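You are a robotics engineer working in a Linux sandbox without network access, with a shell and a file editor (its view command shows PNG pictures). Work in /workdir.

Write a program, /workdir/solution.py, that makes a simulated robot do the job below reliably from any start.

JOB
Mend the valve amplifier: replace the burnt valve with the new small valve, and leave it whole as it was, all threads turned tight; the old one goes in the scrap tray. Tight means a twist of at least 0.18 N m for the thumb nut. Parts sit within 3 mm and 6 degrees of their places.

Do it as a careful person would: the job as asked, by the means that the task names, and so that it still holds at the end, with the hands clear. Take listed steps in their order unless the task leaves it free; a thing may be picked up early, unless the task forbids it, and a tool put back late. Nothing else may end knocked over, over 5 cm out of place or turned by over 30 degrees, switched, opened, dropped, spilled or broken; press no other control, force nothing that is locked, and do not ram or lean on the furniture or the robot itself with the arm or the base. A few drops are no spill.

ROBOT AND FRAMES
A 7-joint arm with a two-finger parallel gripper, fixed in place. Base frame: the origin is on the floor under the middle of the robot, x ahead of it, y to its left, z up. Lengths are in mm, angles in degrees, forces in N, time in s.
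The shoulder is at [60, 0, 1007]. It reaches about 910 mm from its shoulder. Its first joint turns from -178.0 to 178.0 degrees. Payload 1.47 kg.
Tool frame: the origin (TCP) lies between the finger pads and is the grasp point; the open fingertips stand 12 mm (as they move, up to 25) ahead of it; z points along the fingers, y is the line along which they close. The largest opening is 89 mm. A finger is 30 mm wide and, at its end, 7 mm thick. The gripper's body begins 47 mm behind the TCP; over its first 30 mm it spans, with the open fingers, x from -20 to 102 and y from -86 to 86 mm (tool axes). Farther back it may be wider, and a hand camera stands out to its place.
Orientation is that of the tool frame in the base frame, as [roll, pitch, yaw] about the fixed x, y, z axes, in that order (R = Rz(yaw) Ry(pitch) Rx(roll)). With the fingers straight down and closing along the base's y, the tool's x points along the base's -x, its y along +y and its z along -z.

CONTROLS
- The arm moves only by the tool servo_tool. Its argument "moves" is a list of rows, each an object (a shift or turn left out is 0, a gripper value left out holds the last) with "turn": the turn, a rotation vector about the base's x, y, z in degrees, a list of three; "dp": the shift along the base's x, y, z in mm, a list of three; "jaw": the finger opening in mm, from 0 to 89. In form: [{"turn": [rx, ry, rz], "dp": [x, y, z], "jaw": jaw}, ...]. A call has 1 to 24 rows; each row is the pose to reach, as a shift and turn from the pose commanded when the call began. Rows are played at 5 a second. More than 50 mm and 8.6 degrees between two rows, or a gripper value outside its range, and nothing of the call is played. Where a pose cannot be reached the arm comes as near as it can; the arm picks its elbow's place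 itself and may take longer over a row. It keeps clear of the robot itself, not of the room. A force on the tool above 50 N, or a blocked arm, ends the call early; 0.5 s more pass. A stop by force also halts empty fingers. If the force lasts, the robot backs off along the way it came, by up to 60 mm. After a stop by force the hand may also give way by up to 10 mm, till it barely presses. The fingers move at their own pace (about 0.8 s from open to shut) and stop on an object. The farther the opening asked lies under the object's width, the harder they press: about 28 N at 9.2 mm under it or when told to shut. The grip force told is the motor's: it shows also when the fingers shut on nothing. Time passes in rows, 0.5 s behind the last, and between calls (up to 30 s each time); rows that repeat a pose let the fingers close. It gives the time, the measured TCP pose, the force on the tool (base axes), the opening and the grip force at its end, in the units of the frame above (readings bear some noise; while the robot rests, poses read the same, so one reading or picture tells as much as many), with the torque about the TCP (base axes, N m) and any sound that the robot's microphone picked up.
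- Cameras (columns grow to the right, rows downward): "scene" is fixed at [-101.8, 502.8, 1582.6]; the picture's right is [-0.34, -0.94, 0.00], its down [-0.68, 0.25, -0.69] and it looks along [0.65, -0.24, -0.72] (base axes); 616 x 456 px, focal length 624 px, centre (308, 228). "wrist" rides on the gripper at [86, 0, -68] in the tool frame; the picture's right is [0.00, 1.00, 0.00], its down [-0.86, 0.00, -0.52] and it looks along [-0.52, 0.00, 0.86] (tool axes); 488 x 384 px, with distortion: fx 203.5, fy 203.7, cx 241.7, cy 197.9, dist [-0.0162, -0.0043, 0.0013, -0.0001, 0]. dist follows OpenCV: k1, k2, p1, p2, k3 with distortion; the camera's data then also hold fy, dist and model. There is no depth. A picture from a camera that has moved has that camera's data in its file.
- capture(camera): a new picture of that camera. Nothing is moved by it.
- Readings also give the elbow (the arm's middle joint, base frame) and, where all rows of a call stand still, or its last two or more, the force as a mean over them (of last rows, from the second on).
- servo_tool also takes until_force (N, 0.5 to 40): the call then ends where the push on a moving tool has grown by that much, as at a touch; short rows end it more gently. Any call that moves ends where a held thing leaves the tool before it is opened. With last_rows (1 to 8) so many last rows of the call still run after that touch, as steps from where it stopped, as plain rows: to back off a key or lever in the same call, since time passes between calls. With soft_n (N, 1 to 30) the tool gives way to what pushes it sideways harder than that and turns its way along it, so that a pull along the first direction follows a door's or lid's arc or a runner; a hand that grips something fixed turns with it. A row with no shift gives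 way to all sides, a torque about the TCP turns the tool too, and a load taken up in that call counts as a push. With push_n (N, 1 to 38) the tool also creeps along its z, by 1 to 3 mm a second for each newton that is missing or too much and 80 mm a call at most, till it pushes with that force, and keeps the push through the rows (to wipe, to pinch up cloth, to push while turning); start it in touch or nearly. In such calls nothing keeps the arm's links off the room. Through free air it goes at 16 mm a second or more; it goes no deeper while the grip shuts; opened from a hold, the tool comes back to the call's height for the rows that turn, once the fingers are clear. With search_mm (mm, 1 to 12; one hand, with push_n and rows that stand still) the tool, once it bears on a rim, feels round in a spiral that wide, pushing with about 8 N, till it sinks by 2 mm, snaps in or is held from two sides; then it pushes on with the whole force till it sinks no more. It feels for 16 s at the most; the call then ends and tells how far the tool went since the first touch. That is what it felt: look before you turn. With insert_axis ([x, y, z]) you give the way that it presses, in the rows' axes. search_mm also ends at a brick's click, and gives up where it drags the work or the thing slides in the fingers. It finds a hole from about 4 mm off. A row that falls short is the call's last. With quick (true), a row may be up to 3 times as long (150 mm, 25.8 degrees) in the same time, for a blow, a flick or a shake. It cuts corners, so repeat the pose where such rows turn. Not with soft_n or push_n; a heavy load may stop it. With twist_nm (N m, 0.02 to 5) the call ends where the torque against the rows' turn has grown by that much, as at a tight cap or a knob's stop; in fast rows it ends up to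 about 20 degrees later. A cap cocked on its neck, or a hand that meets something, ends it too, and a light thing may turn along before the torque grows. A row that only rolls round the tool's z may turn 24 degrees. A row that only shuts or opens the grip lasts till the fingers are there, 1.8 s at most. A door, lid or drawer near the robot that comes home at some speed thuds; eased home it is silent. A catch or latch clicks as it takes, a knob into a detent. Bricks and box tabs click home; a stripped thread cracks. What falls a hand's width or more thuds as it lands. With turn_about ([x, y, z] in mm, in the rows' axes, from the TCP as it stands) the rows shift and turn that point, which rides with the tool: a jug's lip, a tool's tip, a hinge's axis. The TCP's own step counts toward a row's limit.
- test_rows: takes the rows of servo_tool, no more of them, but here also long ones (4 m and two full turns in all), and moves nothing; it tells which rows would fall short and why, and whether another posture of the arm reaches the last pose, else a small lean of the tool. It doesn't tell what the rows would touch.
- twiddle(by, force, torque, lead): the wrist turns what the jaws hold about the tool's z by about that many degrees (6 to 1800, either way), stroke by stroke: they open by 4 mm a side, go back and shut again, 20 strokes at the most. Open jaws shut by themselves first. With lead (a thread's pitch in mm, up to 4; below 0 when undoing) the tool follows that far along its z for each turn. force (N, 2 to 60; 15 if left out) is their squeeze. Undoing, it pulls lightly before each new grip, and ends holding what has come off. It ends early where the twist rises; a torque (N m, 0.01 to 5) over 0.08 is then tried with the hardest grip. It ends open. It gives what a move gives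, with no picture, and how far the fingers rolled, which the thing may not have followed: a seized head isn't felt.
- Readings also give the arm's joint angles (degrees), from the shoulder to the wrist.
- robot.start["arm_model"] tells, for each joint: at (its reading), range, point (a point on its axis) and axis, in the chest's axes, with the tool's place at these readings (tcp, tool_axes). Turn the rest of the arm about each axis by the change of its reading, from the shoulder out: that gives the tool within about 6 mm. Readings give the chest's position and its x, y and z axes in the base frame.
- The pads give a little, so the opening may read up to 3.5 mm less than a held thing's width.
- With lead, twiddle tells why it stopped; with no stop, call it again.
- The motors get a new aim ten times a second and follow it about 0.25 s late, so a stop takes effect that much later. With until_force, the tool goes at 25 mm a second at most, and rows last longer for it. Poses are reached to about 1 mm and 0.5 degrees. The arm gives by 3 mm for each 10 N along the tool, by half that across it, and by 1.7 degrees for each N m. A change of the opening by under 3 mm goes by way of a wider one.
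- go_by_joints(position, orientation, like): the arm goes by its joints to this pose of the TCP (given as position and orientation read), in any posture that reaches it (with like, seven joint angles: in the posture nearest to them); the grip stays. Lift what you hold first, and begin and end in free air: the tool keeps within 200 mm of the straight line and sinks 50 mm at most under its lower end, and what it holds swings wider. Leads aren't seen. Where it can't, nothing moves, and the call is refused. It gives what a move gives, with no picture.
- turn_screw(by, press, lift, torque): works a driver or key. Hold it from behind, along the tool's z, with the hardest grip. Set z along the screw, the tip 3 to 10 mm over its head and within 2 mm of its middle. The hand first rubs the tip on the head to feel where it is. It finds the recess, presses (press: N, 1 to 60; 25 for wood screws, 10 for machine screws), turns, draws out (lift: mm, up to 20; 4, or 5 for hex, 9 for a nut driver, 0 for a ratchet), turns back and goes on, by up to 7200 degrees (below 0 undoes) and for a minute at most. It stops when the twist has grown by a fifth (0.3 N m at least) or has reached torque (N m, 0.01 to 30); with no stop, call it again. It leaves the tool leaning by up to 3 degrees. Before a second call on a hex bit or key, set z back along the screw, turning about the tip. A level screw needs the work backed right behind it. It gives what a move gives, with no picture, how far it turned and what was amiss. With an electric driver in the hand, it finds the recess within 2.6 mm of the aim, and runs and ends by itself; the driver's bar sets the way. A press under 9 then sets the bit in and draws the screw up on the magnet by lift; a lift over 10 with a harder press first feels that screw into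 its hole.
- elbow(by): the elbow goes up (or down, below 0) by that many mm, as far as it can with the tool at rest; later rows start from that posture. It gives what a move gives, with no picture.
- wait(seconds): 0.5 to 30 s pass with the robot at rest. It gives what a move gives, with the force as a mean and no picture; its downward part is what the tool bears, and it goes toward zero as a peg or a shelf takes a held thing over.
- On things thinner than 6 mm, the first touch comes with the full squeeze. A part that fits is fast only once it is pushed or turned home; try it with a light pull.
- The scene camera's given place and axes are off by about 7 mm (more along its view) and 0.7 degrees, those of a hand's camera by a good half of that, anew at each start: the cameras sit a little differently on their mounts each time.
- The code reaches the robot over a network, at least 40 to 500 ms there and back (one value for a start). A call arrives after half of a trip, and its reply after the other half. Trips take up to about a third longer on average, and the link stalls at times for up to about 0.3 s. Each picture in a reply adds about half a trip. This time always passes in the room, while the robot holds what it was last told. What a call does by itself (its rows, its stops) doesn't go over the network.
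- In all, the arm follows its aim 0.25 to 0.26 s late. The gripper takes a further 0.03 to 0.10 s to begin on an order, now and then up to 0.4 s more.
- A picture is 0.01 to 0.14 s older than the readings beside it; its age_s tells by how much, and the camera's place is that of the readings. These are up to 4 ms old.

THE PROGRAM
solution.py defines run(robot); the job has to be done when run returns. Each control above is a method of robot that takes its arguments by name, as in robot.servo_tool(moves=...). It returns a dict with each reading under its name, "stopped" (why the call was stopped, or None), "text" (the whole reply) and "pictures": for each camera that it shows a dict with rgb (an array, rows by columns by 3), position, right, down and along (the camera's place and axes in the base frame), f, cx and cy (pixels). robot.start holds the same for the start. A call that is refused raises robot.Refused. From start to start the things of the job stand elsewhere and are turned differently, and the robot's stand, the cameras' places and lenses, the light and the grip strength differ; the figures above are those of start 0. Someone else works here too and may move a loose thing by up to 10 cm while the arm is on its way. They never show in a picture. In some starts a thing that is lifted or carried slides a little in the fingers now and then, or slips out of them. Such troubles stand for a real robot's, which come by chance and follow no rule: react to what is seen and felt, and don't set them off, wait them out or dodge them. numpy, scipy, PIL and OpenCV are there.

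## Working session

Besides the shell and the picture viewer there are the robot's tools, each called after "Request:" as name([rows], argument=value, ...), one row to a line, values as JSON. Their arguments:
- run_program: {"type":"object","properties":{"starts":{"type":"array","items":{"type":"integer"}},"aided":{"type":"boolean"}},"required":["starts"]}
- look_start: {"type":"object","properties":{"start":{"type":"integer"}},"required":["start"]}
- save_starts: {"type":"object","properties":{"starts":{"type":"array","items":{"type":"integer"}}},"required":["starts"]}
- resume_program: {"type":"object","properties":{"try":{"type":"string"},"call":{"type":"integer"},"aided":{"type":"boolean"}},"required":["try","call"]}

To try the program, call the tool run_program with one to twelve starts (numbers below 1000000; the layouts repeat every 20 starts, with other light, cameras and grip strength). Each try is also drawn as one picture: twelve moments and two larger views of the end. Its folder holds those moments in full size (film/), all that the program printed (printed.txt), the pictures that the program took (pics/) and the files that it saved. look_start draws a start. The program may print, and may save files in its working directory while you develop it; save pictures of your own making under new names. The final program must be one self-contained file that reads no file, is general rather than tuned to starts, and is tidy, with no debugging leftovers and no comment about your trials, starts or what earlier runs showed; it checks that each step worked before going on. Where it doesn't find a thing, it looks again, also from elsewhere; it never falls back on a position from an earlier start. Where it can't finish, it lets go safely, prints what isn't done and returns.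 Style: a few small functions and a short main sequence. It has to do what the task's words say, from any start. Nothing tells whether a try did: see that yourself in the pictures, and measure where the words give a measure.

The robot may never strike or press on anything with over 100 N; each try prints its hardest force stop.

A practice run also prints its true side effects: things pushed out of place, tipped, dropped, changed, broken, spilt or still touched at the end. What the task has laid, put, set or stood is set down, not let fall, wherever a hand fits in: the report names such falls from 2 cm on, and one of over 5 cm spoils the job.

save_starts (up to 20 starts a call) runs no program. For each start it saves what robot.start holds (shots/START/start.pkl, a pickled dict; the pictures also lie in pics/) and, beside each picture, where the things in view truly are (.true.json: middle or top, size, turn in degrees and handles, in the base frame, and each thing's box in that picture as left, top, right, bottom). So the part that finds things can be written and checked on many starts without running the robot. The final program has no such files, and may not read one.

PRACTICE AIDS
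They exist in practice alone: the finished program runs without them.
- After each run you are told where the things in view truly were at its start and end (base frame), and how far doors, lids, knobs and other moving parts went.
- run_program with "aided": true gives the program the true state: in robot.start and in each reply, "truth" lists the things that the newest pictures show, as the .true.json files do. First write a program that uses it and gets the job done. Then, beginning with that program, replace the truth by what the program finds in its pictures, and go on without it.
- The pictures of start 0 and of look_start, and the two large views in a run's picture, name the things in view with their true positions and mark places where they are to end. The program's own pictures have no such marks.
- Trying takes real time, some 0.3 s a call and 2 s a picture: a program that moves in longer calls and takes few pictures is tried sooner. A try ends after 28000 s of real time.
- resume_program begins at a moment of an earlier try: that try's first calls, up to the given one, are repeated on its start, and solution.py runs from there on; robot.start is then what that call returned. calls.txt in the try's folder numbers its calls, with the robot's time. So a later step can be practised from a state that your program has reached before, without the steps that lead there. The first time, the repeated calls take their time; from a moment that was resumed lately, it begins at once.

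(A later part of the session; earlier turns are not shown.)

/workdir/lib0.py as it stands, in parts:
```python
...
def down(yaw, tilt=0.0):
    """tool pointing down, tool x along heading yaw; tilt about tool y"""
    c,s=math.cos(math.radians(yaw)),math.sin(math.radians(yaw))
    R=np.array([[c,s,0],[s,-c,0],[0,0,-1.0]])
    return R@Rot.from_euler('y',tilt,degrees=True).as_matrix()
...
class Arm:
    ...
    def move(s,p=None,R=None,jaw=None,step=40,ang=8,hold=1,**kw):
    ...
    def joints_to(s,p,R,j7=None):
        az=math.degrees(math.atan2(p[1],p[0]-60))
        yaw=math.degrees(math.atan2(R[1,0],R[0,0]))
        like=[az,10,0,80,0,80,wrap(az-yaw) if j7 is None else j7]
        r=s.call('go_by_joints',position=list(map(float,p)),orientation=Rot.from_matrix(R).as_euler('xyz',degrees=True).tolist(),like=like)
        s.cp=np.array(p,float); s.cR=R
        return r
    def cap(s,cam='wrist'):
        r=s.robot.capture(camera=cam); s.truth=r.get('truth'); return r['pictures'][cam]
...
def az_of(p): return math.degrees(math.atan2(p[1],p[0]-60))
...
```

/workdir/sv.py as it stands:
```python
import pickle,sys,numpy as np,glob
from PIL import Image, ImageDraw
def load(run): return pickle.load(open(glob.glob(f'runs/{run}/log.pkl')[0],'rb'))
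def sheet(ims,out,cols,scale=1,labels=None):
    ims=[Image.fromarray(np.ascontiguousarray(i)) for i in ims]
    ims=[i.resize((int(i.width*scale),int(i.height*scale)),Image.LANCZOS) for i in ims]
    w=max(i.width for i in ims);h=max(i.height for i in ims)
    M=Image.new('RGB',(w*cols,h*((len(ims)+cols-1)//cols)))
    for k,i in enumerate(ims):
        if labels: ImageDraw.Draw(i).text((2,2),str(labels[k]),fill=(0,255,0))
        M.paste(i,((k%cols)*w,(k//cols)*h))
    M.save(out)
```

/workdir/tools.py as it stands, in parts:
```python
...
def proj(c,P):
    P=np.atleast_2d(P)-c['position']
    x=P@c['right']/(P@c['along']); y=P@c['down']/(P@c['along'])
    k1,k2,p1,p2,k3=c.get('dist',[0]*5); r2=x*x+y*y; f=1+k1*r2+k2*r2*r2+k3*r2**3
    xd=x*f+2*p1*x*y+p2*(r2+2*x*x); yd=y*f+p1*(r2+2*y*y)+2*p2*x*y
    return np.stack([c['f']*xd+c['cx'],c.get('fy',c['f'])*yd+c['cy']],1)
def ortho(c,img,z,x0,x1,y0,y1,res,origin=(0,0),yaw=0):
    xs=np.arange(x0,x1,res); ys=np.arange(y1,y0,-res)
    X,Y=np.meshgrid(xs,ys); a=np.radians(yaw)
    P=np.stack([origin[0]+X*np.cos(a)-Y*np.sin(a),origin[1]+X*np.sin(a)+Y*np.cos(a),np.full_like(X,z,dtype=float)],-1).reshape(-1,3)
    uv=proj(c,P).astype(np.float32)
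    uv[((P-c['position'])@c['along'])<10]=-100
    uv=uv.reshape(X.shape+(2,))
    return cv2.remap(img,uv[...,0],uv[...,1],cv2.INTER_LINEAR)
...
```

Request:
run_program(starts=[12,13,14,15,16,17,18,19,24,26], aided=true)

```text
start 12: the program ran to its end; ended at 34 s after 22 calls; force stops 0; side effects: none; picture: runs/018_start12/film.png
truly, at the start (base frame, mm): valve amplifier middle [499.0, 490.0, 819.0], turned -12.0 degrees; valve cage middle [493.0, 462.0, 838.0], turned -12.0 degrees; tall valve middle [493.0, 462.0, 838.0], turned -12.0 degrees; tall valve middle [532.0, 454.0, 838.0], turned -12.0 degrees; small valve middle [411.0, 726.0, 777.0], turned 61.0 degrees; shield can middle [454.0, 471.0, 833.0], turned -12.0 degrees; thumb nut middle [419.0, 479.0, 884.0], turned -12.0 degrees; thumb nut middle [567.0, 446.0, 884.0], turned -12.0 degrees; scrap top [666.0, 319.0, 754.0], turned -40.0 degrees
truly, at the end (base frame, mm): valve amplifier middle [499.0, 490.0, 819.0], turned -12.0 degrees; valve cage middle [493.0, 462.0, 838.0], turned -12.0 degrees; tall valve middle [493.0, 462.0, 838.0], turned -12.0 degrees; tall valve middle [532.0, 454.0, 838.0], turned -12.0 degrees; small valve middle [411.0, 726.0, 777.0], turned 61.0 degrees; shield can middle [454.0, 471.0, 833.0], turned -12.0 degrees; thumb nut middle [419.0, 479.0, 884.0], turned -12.0 degrees; thumb nut middle [567.0, 446.0, 884.0], turned -12.0 degrees; scrap top [666.0, 319.0, 754.0], turned -40.0 degrees; scrap tray middle [666.0, 319.0, 764.0], turned -40.0 degrees

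start 13: the program ran to its end; ended at 33 s after 22 calls; force stops 0; side effects: none; picture: runs/018_start13/film.png
truly, at the start (base frame, mm): valve amplifier middle [535.0, 456.0, 819.0], turned -79.0 degrees; valve cage middle [508.0, 451.0, 838.0], turned -79.0 degrees; tall valve middle [508.0, 451.0, 838.0], turned -79.0 degrees; tall valve middle [516.0, 412.0, 838.0], turned -79.0 degrees; small valve middle [367.0, 699.0, 777.0], turned -123.0 degrees; shield can middle [500.0, 490.0, 833.0], turned -79.0 degrees; thumb nut middle [493.0, 526.0, 884.0], turned -79.0 degrees; thumb nut middle [523.0, 377.0, 884.0], turned -79.0 degrees; scrap top [692.0, 268.0, 754.0], turned -72.0 degrees
truly, at the end (base frame, mm): valve amplifier middle [535.0, 456.0, 819.0], turned -79.0 degrees; valve cage middle [508.0, 451.0, 838.0], turned -79.0 degrees; tall valve middle [508.0, 451.0, 838.0], turned -79.0 degrees; tall valve middle [516.0, 412.0, 838.0], turned -79.0 degrees; small valve middle [367.0, 699.0, 777.0], turned -123.0 degrees; shield can middle [500.0, 490.0, 833.0], turned -79.0 degrees; thumb nut middle [493.0, 526.0, 884.0], turned -79.0 degrees; thumb nut middle [523.0, 377.0, 884.0], turned -79.0 degrees; scrap top [692.0, 268.0, 754.0], turned -72.0 degrees; scrap tray middle [692.0, 268.0, 764.0], turned -72.0 degrees

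start 14: the program ran to its end; ended at 35 s after 22 calls; force stops 0; side effects: none; picture: runs/018_start14/film.png
truly, at the start (base frame, mm): valve amplifier middle [532.0, 444.0, 819.0], turned 2.0 degrees; valve cage middle [532.0, 416.0, 838.0], turned 2.0 degrees; tall valve middle [532.0, 416.0, 838.0], turned 2.0 degrees; tall valve middle [572.0, 417.0, 838.0], turned 2.0 degrees; small valve middle [375.0, 508.0, 777.0], turned -7.0 degrees; shield can middle [492.0, 414.0, 833.0], turned 2.0 degrees; thumb nut middle [456.0, 413.0, 884.0], turned 2.0 degrees; thumb nut middle [608.0, 418.0, 884.0], turned 2.0 degrees; scrap top [734.0, 320.0, 754.0], turned -70.0 degrees
truly, at the end (base frame, mm): valve amplifier middle [532.0, 444.0, 819.0], turned 2.0 degrees; valve cage middle [532.0, 416.0, 838.0], turned 2.0 degrees; tall valve middle [532.0, 416.0, 838.0], turned 2.0 degrees; tall valve middle [572.0, 417.0, 838.0], turned 2.0 degrees; small valve middle [375.0, 508.0, 777.0], turned -7.0 degrees; shield can middle [492.0, 414.0, 833.0], turned 2.0 degrees; thumb nut middle [456.0, 413.0, 884.0], turned 2.0 degrees; thumb nut middle [608.0, 418.0, 884.0], turned 2.0 degrees; scrap top [734.0, 320.0, 754.0], turned -70.0 degrees; scrap tray middle [734.0, 320.0, 764.0], turned -70.0 degrees

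start 15: the program ran to its end; ended at 37 s after 22 calls; force stops 0; side effects: none; picture: runs/018_start15/film.png
truly, at the start (base frame, mm): valve amplifier middle [457.0, 405.0, 819.0], turned -36.0 degrees; valve cage middle [441.0, 382.0, 838.0], turned -36.0 degrees; tall valve middle [441.0, 382.0, 838.0], turned -36.0 degrees; small valve middle [322.0, 587.0, 777.0], turned 176.0 degrees; shield can middle [408.0, 406.0, 833.0], turned -36.0 degrees; thumb nut middle [379.0, 427.0, 884.0], turned -36.0 degrees; thumb nut middle [502.0, 337.0, 884.0], turned -36.0 degrees; scrap top [632.0, 269.0, 754.0], turned -38.0 degrees
truly, at the end (base frame, mm): valve amplifier middle [457.0, 405.0, 819.0], turned -36.0 degrees; valve cage middle [441.0, 382.0, 838.0], turned -36.0 degrees; tall valve middle [441.0, 382.0, 838.0], turned -36.0 degrees; small valve middle [322.0, 587.0, 777.0], turned 176.0 degrees; shield can middle [408.0, 406.0, 833.0], turned -36.0 degrees; thumb nut middle [379.0, 427.0, 884.0], turned -36.0 degrees; thumb nut middle [502.0, 337.0, 884.0], turned -36.0 degrees; scrap top [632.0, 269.0, 754.0], turned -38.0 degrees; scrap tray middle [632.0, 269.0, 764.0], turned -38.0 degrees

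start 16: the program ran to its end; ended at 33 s after 22 calls; force stops 0; side effects: none; picture: runs/018_start16/film.png
truly, at the start (base frame, mm): valve amplifier middle [372.0, 427.0, 819.0], turned -87.0 degrees; valve cage middle [344.0, 426.0, 838.0], turned -87.0 degrees; tall valve middle [344.0, 426.0, 838.0], turned -87.0 degrees; tall valve middle [347.0, 386.0, 838.0], turned -87.0 degrees; small valve middle [243.0, 667.0, 777.0], turned 75.0 degrees; shield can middle [342.0, 466.0, 833.0], turned -87.0 degrees; thumb nut middle [340.0, 501.0, 884.0], turned -87.0 degrees; thumb nut middle [349.0, 350.0, 884.0], turned -87.0 degrees; scrap top [543.0, 243.0, 754.0], turned -28.0 degrees; valve holder middle [239.0, 545.0, 762.0], turned -44.0 degrees
truly, at the end (base frame, mm): valve amplifier middle [372.0, 427.0, 819.0], turned -87.0 degrees; valve cage middle [344.0, 426.0, 838.0], turned -87.0 degrees; tall valve middle [344.0, 426.0, 838.0], turned -87.0 degrees; tall valve middle [347.0, 386.0, 838.0], turned -87.0 degrees; small valve middle [243.0, 667.0, 777.0], turned 75.0 degrees; shield can middle [342.0, 466.0, 833.0], turned -87.0 degrees; thumb nut middle [340.0, 501.0, 884.0], turned -87.0 degrees; thumb nut middle [349.0, 350.0, 884.0], turned -87.0 degrees; scrap top [543.0, 243.0, 754.0], turned -28.0 degrees; scrap tray middle [543.0, 243.0, 764.0], turned -28.0 degrees; amplifier leaflet middle [559.0, 604.0, 883.0], turned -44.0 degrees; ink pad middle [838.0, 378.0, 758.0], turned -45.0 degrees

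start 17: the program ran to its end; ended at 31 s after 22 calls; force stops 0; side effects: none; picture: runs/018_start17/film.png
truly, at the start (base frame, mm): valve amplifier middle [576.0, -50.0, 819.0], turned -95.0 degrees; valve cage middle [548.0, -48.0, 838.0], turned -95.0 degrees; small valve middle [633.0, 174.0, 777.0], turned 32.0 degrees; shield can middle [551.0, -8.0, 833.0], turned -95.0 degrees; thumb nut middle [554.0, 28.0, 884.0], turned -95.0 degrees; thumb nut middle [542.0, -124.0, 884.0], turned -95.0 degrees; scrap top [657.0, -337.0, 754.0], turned -111.0 degrees
truly, at the end (base frame, mm): valve amplifier middle [576.0, -50.0, 819.0], turned -95.0 degrees; valve cage middle [548.0, -48.0, 838.0], turned -95.0 degrees; small valve middle [633.0, 174.0, 777.0], turned 32.0 degrees; thumb nut middle [554.0, 28.0, 884.0], turned -95.0 degrees; thumb nut middle [542.0, -124.0, 884.0], turned -95.0 degrees; scrap top [657.0, -337.0, 754.0], turned -111.0 degrees; scrap tray middle [657.0, -337.0, 764.0], turned -111.0 degrees; ink pad middle [860.0, -425.0, 758.0], turned -90.0 degrees; amplifier leaflet middle [817.0, 0.0, 883.0], turned -93.0 degrees

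start 18: the program ran to its end; ended at 36 s after 22 calls; force stops 0; side effects: none; picture: runs/018_start18/film.png
truly, at the start (base frame, mm): valve amplifier middle [598.0, -24.0, 819.0], turned -85.0 degrees; valve cage middle [570.0, -27.0, 838.0], turned -85.0 degrees; small valve middle [713.0, 58.0, 777.0], turned -89.0 degrees; thumb nut middle [563.0, 49.0, 884.0], turned -85.0 degrees; thumb nut middle [577.0, -102.0, 884.0], turned -85.0 degrees; scrap top [584.0, -235.0, 754.0], turned -95.0 degrees; valve holder middle [667.0, 253.0, 762.0], turned -107.0 degrees
truly, at the end (base frame, mm): valve amplifier middle [598.0, -24.0, 819.0], turned -85.0 degrees; valve cage middle [570.0, -27.0, 838.0], turned -85.0 degrees; small valve middle [713.0, 58.0, 777.0], turned -89.0 degrees; thumb nut middle [563.0, 49.0, 884.0], turned -85.0 degrees; thumb nut middle [577.0, -102.0, 884.0], turned -85.0 degrees; scrap top [584.0, -235.0, 754.0], turned -95.0 degrees; scrap tray middle [584.0, -235.0, 764.0], turned -95.0 degrees; ink pad middle [860.0, -325.0, 758.0], turned -90.0 degrees
truly, parts that move: black disc case lid turns from 0 (shut) to 170 (open) degrees: -0 at the start, -0 to -0 on the way, -0 at the end

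start 19: the program ran to its end; ended at 35 s after 22 calls; force stops 0; side effects: none; picture: runs/018_start19/film.png
truly, at the start (base frame, mm): valve amplifier middle [387.0, 407.0, 819.0], turned -1.0 degrees; valve cage middle [387.0, 379.0, 838.0], turned -1.0 degrees; tall valve middle [387.0, 379.0, 838.0], turned -1.0 degrees; tall valve middle [427.0, 379.0, 838.0], turned -1.0 degrees; small valve middle [232.0, 578.0, 777.0], turned -166.0 degrees; shield can middle [347.0, 380.0, 833.0], turned -1.0 degrees; thumb nut middle [311.0, 380.0, 884.0], turned -1.0 degrees; thumb nut middle [463.0, 378.0, 884.0], turned -1.0 degrees; scrap top [604.0, 250.0, 754.0], turned -19.0 degrees
truly, at the end (base frame, mm): valve amplifier middle [387.0, 407.0, 819.0], turned -1.0 degrees; valve cage middle [387.0, 379.0, 838.0], turned -1.0 degrees; tall valve middle [387.0, 379.0, 838.0], turned -1.0 degrees; tall valve middle [427.0, 379.0, 838.0], turned -1.0 degrees; small valve middle [232.0, 578.0, 777.0], turned -166.0 degrees; shield can middle [347.0, 380.0, 833.0], turned -1.0 degrees; thumb nut middle [311.0, 380.0, 884.0], turned -1.0 degrees; thumb nut middle [463.0, 378.0, 884.0], turned -1.0 degrees; scrap top [604.0, 250.0, 754.0], turned -19.0 degrees; scrap tray middle [604.0, 250.0, 764.0], turned -19.0 degrees; ink pad middle [838.0, 378.0, 758.0], turned -45.0 degrees

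start 24: the program ran to its end; ended at 30 s after 22 calls; force stops 0; side effects: none; picture: runs/018_start24/film.png
truly, at the start (base frame, mm): valve amplifier middle [380.0, 437.0, 819.0], turned -44.0 degrees; valve cage middle [360.0, 417.0, 838.0], turned -44.0 degrees; small valve middle [280.0, 611.0, 760.0], turned 112.0 degrees; shield can middle [332.0, 445.0, 833.0], turned -44.0 degrees; thumb nut middle [306.0, 470.0, 884.0], turned -44.0 degrees; thumb nut middle [414.0, 364.0, 884.0], turned -44.0 degrees; scrap top [565.0, 276.0, 754.0], turned -65.0 degrees; valve holder middle [219.0, 582.0, 762.0], turned -69.0 degrees
truly, at the end (base frame, mm): valve amplifier middle [380.0, 437.0, 819.0], turned -44.0 degrees; valve cage middle [360.0, 417.0, 838.0], turned -44.0 degrees; small valve middle [280.0, 611.0, 760.0], turned 112.0 degrees; shield can middle [332.0, 445.0, 833.0], turned -44.0 degrees; thumb nut middle [306.0, 470.0, 884.0], turned -44.0 degrees; thumb nut middle [414.0, 364.0, 884.0], turned -44.0 degrees; scrap top [565.0, 276.0, 754.0], turned -65.0 degrees; scrap tray middle [565.0, 276.0, 764.0], turned -65.0 degrees; ink pad middle [802.0, 343.0, 758.0], turned -45.0 degrees; amplifier leaflet middle [502.0, 614.0, 883.0], turned -44.0 degrees
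truly, parts that move: disc writer lid turns from 0 (shut) to 100 (open) degrees: -0 at the start, -0 to -0 on the way, -0 at the end

start 26: the program ran to its end; ended at 41 s after 22 calls; force stops 0; side effects: none; picture: runs/018_start26/film.png
truly, at the start (base frame, mm): valve amplifier middle [357.0, -460.0, 819.0], turned -136.0 degrees; valve cage middle [338.0, -440.0, 838.0], turned -136.0 degrees; small valve middle [592.0, -405.0, 760.0], turned -138.0 degrees; shield can middle [366.0, -412.0, 833.0], turned -136.0 degrees; thumb nut middle [392.0, -387.0, 884.0], turned -136.0 degrees; thumb nut middle [283.0, -493.0, 884.0], turned -136.0 degrees; scrap top [223.0, -711.0, 754.0], turned -164.0 degrees
truly, at the end (base frame, mm): valve amplifier middle [357.0, -460.0, 819.0], turned -136.0 degrees; valve cage middle [338.0, -440.0, 838.0], turned -136.0 degrees; small valve middle [592.0, -405.0, 760.0], turned -138.0 degrees; shield can middle [366.0, -412.0, 833.0], turned -136.0 degrees; thumb nut middle [392.0, -387.0, 884.0], turned -136.0 degrees; thumb nut middle [283.0, -493.0, 884.0], turned -136.0 degrees; scrap top [223.0, -711.0, 754.0], turned -164.0 degrees; scrap tray middle [223.0, -711.0, 764.0], turned -164.0 degrees
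```

```bash
cd /workdir; python3 -c "
from sv import *
from tools import *
L=load('017_start10'); ims=[]
for k in (2,3,4):
    c=L[k][1]
    for z in (800,876):
        o=ortho(c,c['rgb'],z,-130,130,-90,90,0.4,(622,11),-95).copy()
        for x in range(-120,121,20): o[:6,int((x+130)/0.4)]=(255,0,255)
        for y in range(-80,81,20): o[int((90-y)/0.4),:6]=(255,0,255)
        ims.append(o)
sheet(ims,'view/a.png',2)
"
```

```text
(no output)
```

View /workdir/view/a.png

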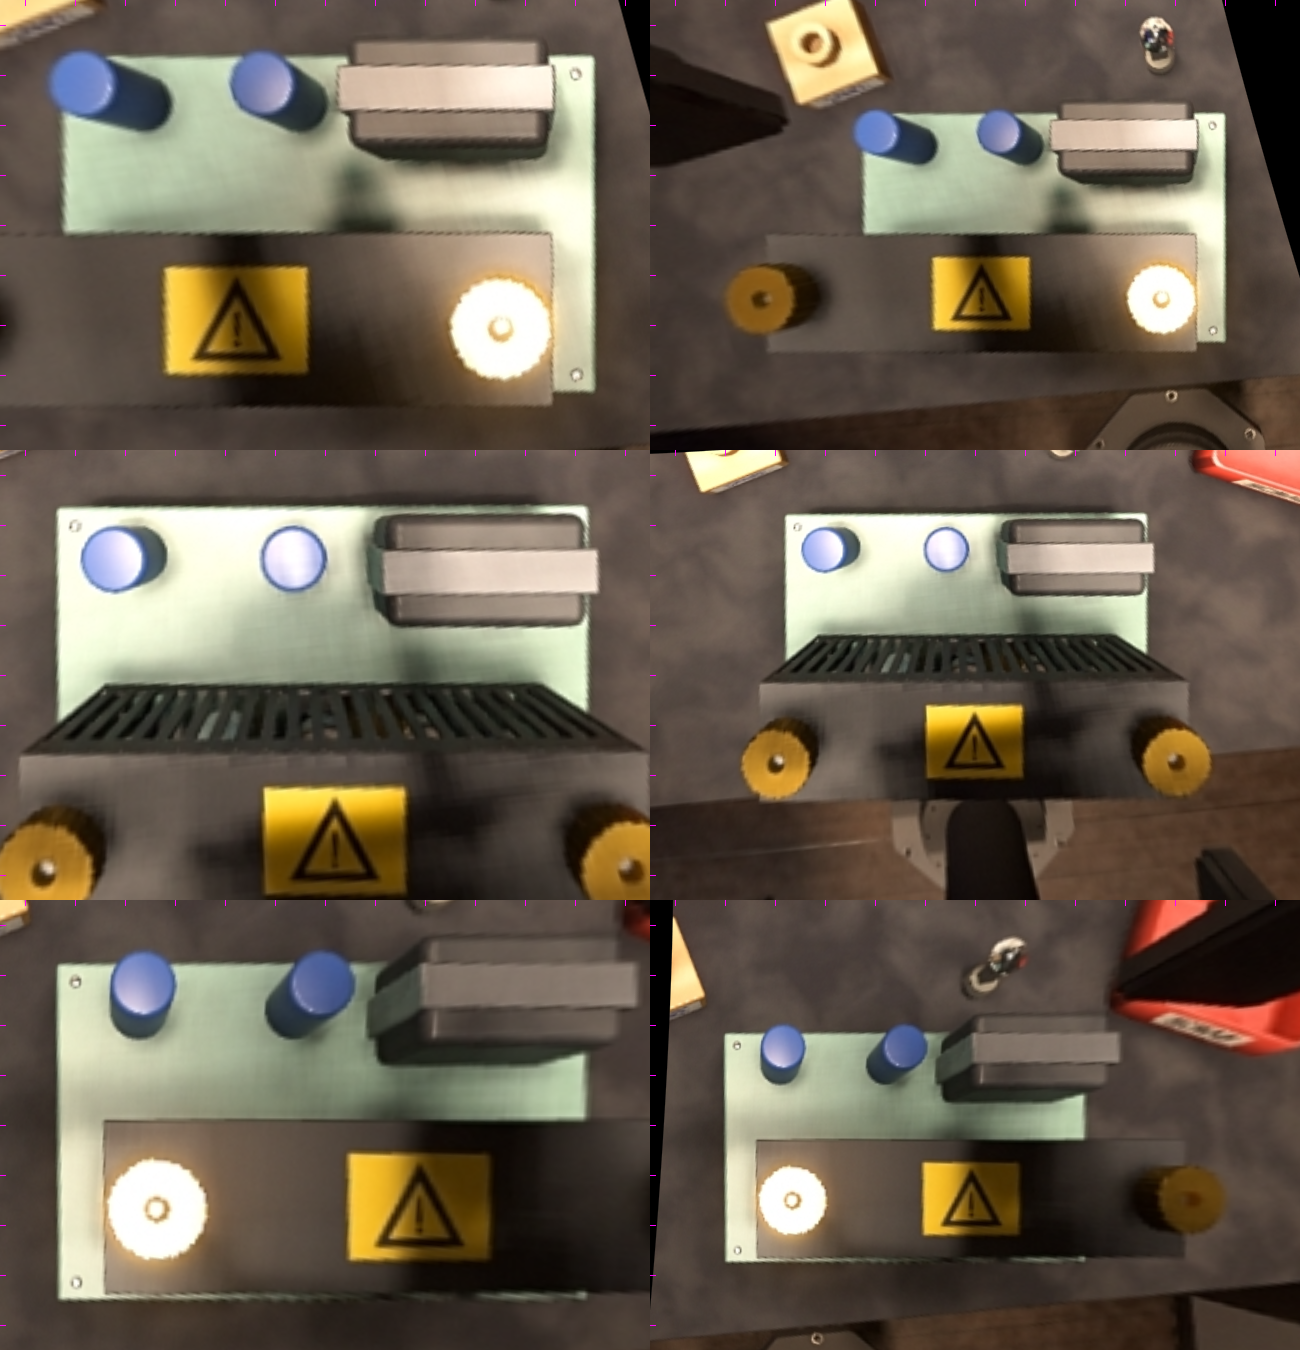

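```bash
cd /workdir; cat lib0.py > solution.py; cat >> solution.py <<'E'
import pickle
def run(robot):
    a=Arm(robot); a.verbose=False
    log=[]
    c=robot.start['pictures']['scene']
    al=np.array(c['along']); dn=np.array(c['down']); rt=np.array(c['right'])
    P=np.array(c['position'])+al*640+dn*70
    a.joints_to(P,down(az_of(P)))
    for name,x in (('side',rt),('front',-al),('side2',-rt)):
        z=dn; R=Rot.from_matrix(np.array([x,np.cross(z,x),z]).T).as_matrix()
        try: a.move(P,R)
        except Fail: print('fail',name,a.r['text'][-200:])
        for jaw in (89,40,20):
            a.jaw(jaw,2); log.append((name+str(jaw),a.cap('scene'),None,a.r['position'],a.r['orientation']))
    pickle.dump(log,open('log.pkl','wb'))
E
```

```text
(no output)
```

Request:
run_program(starts=[0], aided=true)

```text
start 0: the program ran to its end; ended at 32 s after 22 calls; force stops 0; side effects: none; picture: runs/019_start0/film.png
truly, at the start (base frame, mm): valve amplifier middle [506.0, 400.0, 819.0], turned -46.0 degrees; valve cage middle [485.0, 380.0, 838.0], turned -46.0 degrees; tall valve middle [485.0, 380.0, 838.0], turned -46.0 degrees; tall valve middle [513.0, 352.0, 838.0], turned -46.0 degrees; small valve middle [365.0, 520.0, 777.0], turned -57.0 degrees; shield can middle [458.0, 409.0, 833.0], turned -46.0 degrees; thumb nut middle [432.0, 435.0, 884.0], turned -46.0 degrees; thumb nut middle [538.0, 326.0, 884.0], turned -46.0 degrees; scrap top [749.0, 307.0, 754.0], turned -53.0 degrees
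truly, at the end (base frame, mm): valve amplifier middle [506.0, 400.0, 819.0], turned -46.0 degrees; valve cage middle [485.0, 380.0, 838.0], turned -46.0 degrees; small valve middle [365.0, 520.0, 777.0], turned -57.0 degrees; thumb nut middle [432.0, 435.0, 884.0], turned -46.0 degrees; scrap top [749.0, 307.0, 754.0], turned -53.0 degrees; valve holder middle [416.0, 560.0, 762.0], turned -54.0 degrees
fail front shoulder); short by 1.0 mm and 9.0 degrees)
joints allow a turn about the tool's z of: [0.0, -360.0]
chest position: [-0.0, 0.0, 1007.0]
chest axes: [[1.0, 0.0, 0.0], [0.0, 1.0, 0.0], [0.0, 0.0, 1.0]]
fail side2 shoulder); short by 0.0 mm and 8.0 degrees)
joints allow a turn about the tool's z of: [0.0, -360.0]
chest position: [-0.0, 0.0, 1007.0]
chest axes: [[1.0, 0.0, 0.0], [0.0, 1.0, 0.0], [0.0, 0.0, 1.0]]
```

```bash
cd /workdir; cat > gp.py <<'E'
from sv import *
from tools import *
from scipy.spatial.transform import Rotation as Rot
L=load('019_start0'); ims=[]; lab=[]
for tag,c,_,p,o in L[:6]:
    R=Rot.from_euler('xyz',o,degrees=True).as_matrix(); p=np.array(p)
    print(tag,(R.T@c['along']).round(2))
    ax=0 if abs((R.T@c['along'])[0])<0.6 else 1
    A,Z=np.meshgrid(np.arange(-130,130,0.5),np.arange(-260,40,0.5))
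    P=p+A.reshape(-1,1)*R[:,ax]+Z.reshape(-1,1)*R[:,2]
    uv=proj(c,P).astype(np.float32).reshape(A.shape+(2,))
    im=(255*(c['rgb']/255.)**0.5).astype(np.uint8)
    o=cv2.remap(im,uv[...,0],uv[...,1],cv2.INTER_CUBIC)
    for x in range(-120,121,20): o[::6,int((x+130)*2)]=(0,255,0) if x else (255,0,0)
    for z in range(-260,40,20): o[int((z+260)*2),::6]=(0,255,0) if z else (255,0,0)
    ims.append(o); lab.append(tag)
sheet(ims,'view/a.png',3,1,lab)
E
python3 gp.py
```

```text
side89 [ 0. -1. -0.]
side40 [ 0. -1. -0.]
side20 [ 0. -1. -0.]
front89 [-0.85 -0.52 -0.  ]
front40 [-0.85 -0.52 -0.  ]
front20 [-0.85 -0.52 -0.  ]
```

View /workdir/view/a.png

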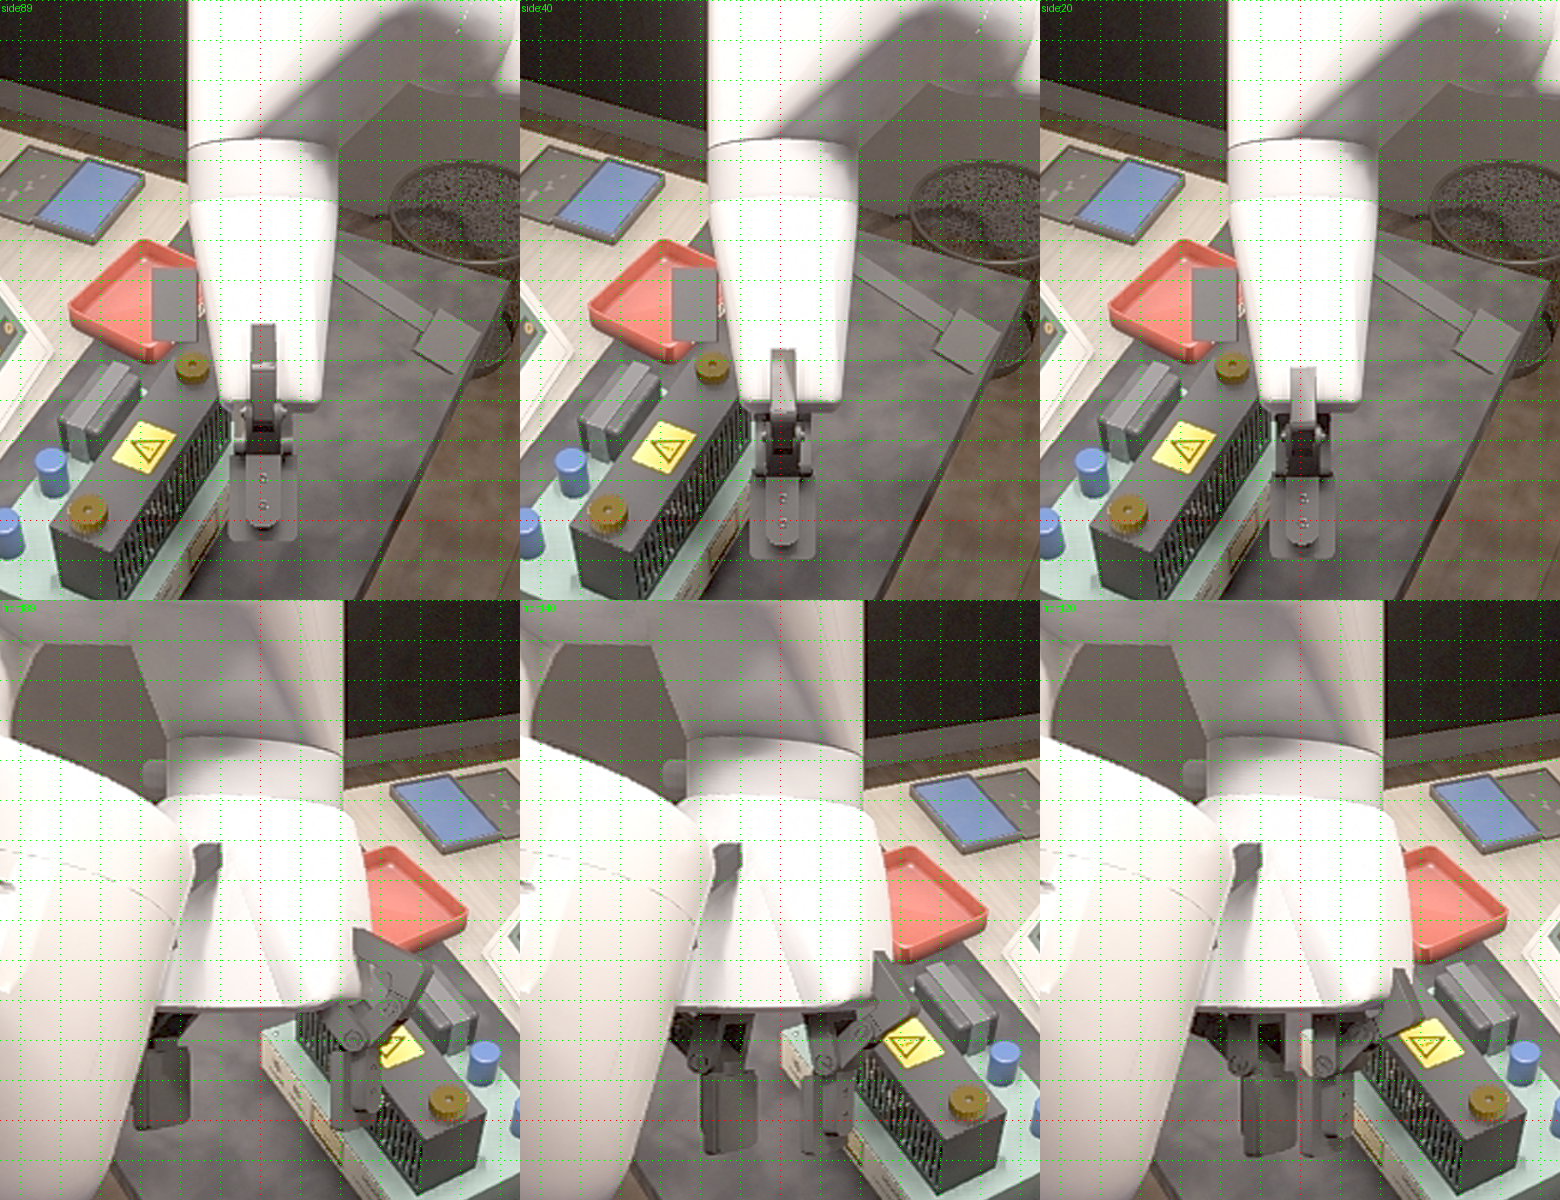

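```bash
cd /workdir; cat > col.py <<'E'
from sv import *
from tools import *
import glob
def Rz(a): a=np.radians(a); return np.array([[np.cos(a),-np.sin(a),0],[np.sin(a),np.cos(a),0],[0,0,1]])
pts={'chas':[(-50,20,800),(-30,15,800),(-100,15,800),(100,10,800),(-45,55,800)],'lab':[(-14,-20,876),(14,-20,876)],'cap':[(-78,45,838),(-10,45,838)],'nutL':[(-76,-20,892),(-84,-28,892)],'nutR':[(76,-20,892),(84,-28,892)],'cage':[(-40,-28,876),(40,-28,876)]}
for d in sorted(glob.glob('runs/01[78]*')):
    L=pickle.load(open(d+'/log.pkl','rb')); T={t['name']:t for l in L for t in l[2]}
    A=T['valve amplifier']; c=L[0][1]; out=[]
    def col(P): 
        uv=proj(c,P).round().astype(int); return np.median(c['rgb'][uv[:,1].clip(0,383),uv[:,0].clip(0,487)],0).astype(int).tolist()
    for n,p in pts.items(): out.append((n,col(np.array(p)@Rz(A['yaw']).T+[*A['centre'][:2],0])))
    out.append(('mat',col(np.array([(-130,-60,750),(130,-60,750),(130,0,750),(-130,-90,750),(130,40,750)])@Rz(A['yaw']).T+[*A['centre'][:2],0])))
    out.append(('tray',col(np.array([T['scrap']['top']]))))
    if 'valve holder' in T: out.append(('hold',col(np.array([T['valve holder']['centre']])+[20,0,6])))
    print(d[9:],' '.join(f"{n}{v}".replace(' ','') for n,v in out))
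E
python3 col.py
```

```text
start0 chas[193,221,213] lab[244,254,181] cap[148,171,244] nutL[245,255,255] nutR[244,249,156] cage[128,126,127] mat[68,64,65] tray[241,125,113] hold[241,217,164]
start1 chas[156,177,169] lab[193,163,63] cap[168,184,238] nutL[245,249,233] nutR[244,242,199] cage[94,92,93] mat[57,54,56] tray[254,150,142] hold[240,206,148]
start10 chas[255,255,249] lab[255,255,246] cap[248,245,255] nutL[255,255,253] nutR[255,254,253] cage[189,167,147] mat[103,85,75] tray[255,199,178] hold[255,254,203]
start11 chas[125,131,116] lab[173,135,50] cap[103,106,115] nutL[253,229,101] nutR[149,113,43] cage[59,54,50] mat[56,50,45] tray[245,87,65] hold[220,171,117]
start2 chas[183,193,179] lab[254,220,82] cap[152,159,197] nutL[235,232,224] nutR[255,240,127] cage[92,83,80] mat[59,49,46] tray[255,113,94] hold[214,168,119]
start3 chas[203,216,195] lab[237,243,186] cap[185,189,225] nutL[213,181,79] nutR[228,187,77] cage[118,110,102] mat[63,58,54] tray[235,119,101] hold[226,178,114]
start4 chas[216,219,197] lab[223,172,53] cap[203,198,232] nutL[251,247,241] nutR[249,200,82] cage[90,80,73] mat[64,54,52] tray[251,135,116] hold[241,189,133]
start5 chas[195,199,180] lab[252,220,102] cap[102,111,123] nutL[255,255,254] nutR[205,199,158] cage[139,126,118] mat[82,70,66] tray[249,154,137] hold[255,255,201]
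start6 chas[167,169,146] lab[212,165,56] cap[156,152,176] nutL[245,240,180] nutR[242,229,131] cage[76,67,59] mat[48,41,36] tray[204,73,55] hold[188,138,84]
start7 chas[213,229,211] lab[254,254,183] cap[166,177,238] nutL[255,255,254] nutR[253,205,82] cage[136,125,118] mat[69,62,59] tray[255,134,117] hold[246,195,130]
start8 chas[139,141,125] lab[155,113,29] cap[91,94,116] nutL[241,228,158] nutR[109,75,24] cage[60,53,47] mat[39,32,28] tray[194,75,61] hold[197,150,107]
start9 chas[182,193,171] lab[227,198,78] cap[170,170,202] nutL[235,233,224] nutR[234,213,104] cage[83,78,70] mat[51,45,39] tray[230,107,89] hold[226,184,129]
start12 chas[143,137,117] lab[247,228,123] cap[138,137,176] nutL[250,240,231] nutR[161,109,29] cage[112,95,84] mat[68,56,49] tray[240,96,75] hold[218,162,106]
start13 chas[215,230,211] lab[255,255,213] cap[120,143,224] nutL[244,201,97] nutR[247,238,156] cage[144,128,121] mat[72,62,59] tray[255,148,132] hold[254,204,142]
start14 chas[219,232,213] lab[253,254,209] cap[181,188,243] nutL[254,255,254] nutR[189,139,41] cage[137,127,119] mat[175,146,58] tray[251,118,101] hold[233,183,120]
start15 chas[198,203,173] lab[255,254,151] cap[153,154,191] nutL[255,255,238] nutR[255,249,147] cage[129,111,96] mat[59,48,40] tray[255,133,108] hold[211,157,101]
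start16 chas[231,233,206] lab[233,188,76] cap[186,182,217] nutL[253,246,239] nutR[208,195,156] cage[114,99,88] mat[62,51,46] tray[255,134,113] hold[255,205,144]
start17 chas[178,184,159] lab[216,168,48] cap[193,187,212] nutL[233,226,179] nutR[234,226,197] cage[87,76,69] mat[64,57,49] tray[232,110,91] hold[228,185,129]
start18 chas[193,203,190] lab[204,160,54] cap[174,184,214] nutL[224,218,205] nutR[252,238,145] cage[81,74,72] mat[66,59,58] tray[255,134,120] hold[251,201,142]
start19 chas[166,184,164] lab[213,171,49] cap[162,171,196] nutL[231,232,215] nutR[249,245,163] cage[83,78,73] mat[62,55,52] tray[244,103,85] hold[211,162,104]
start24 chas[209,211,192] lab[249,206,81] cap[199,197,234] nutL[255,255,252] nutR[207,164,70] cage[98,89,86] mat[57,50,49] tray[255,135,122] hold[233,182,130]
start26 chas[196,202,180] lab[251,212,82] cap[176,173,207] nutL[255,255,214] nutR[255,255,197] cage[97,87,79] mat[59,52,49] tray[245,95,76] hold[225,169,109]
```

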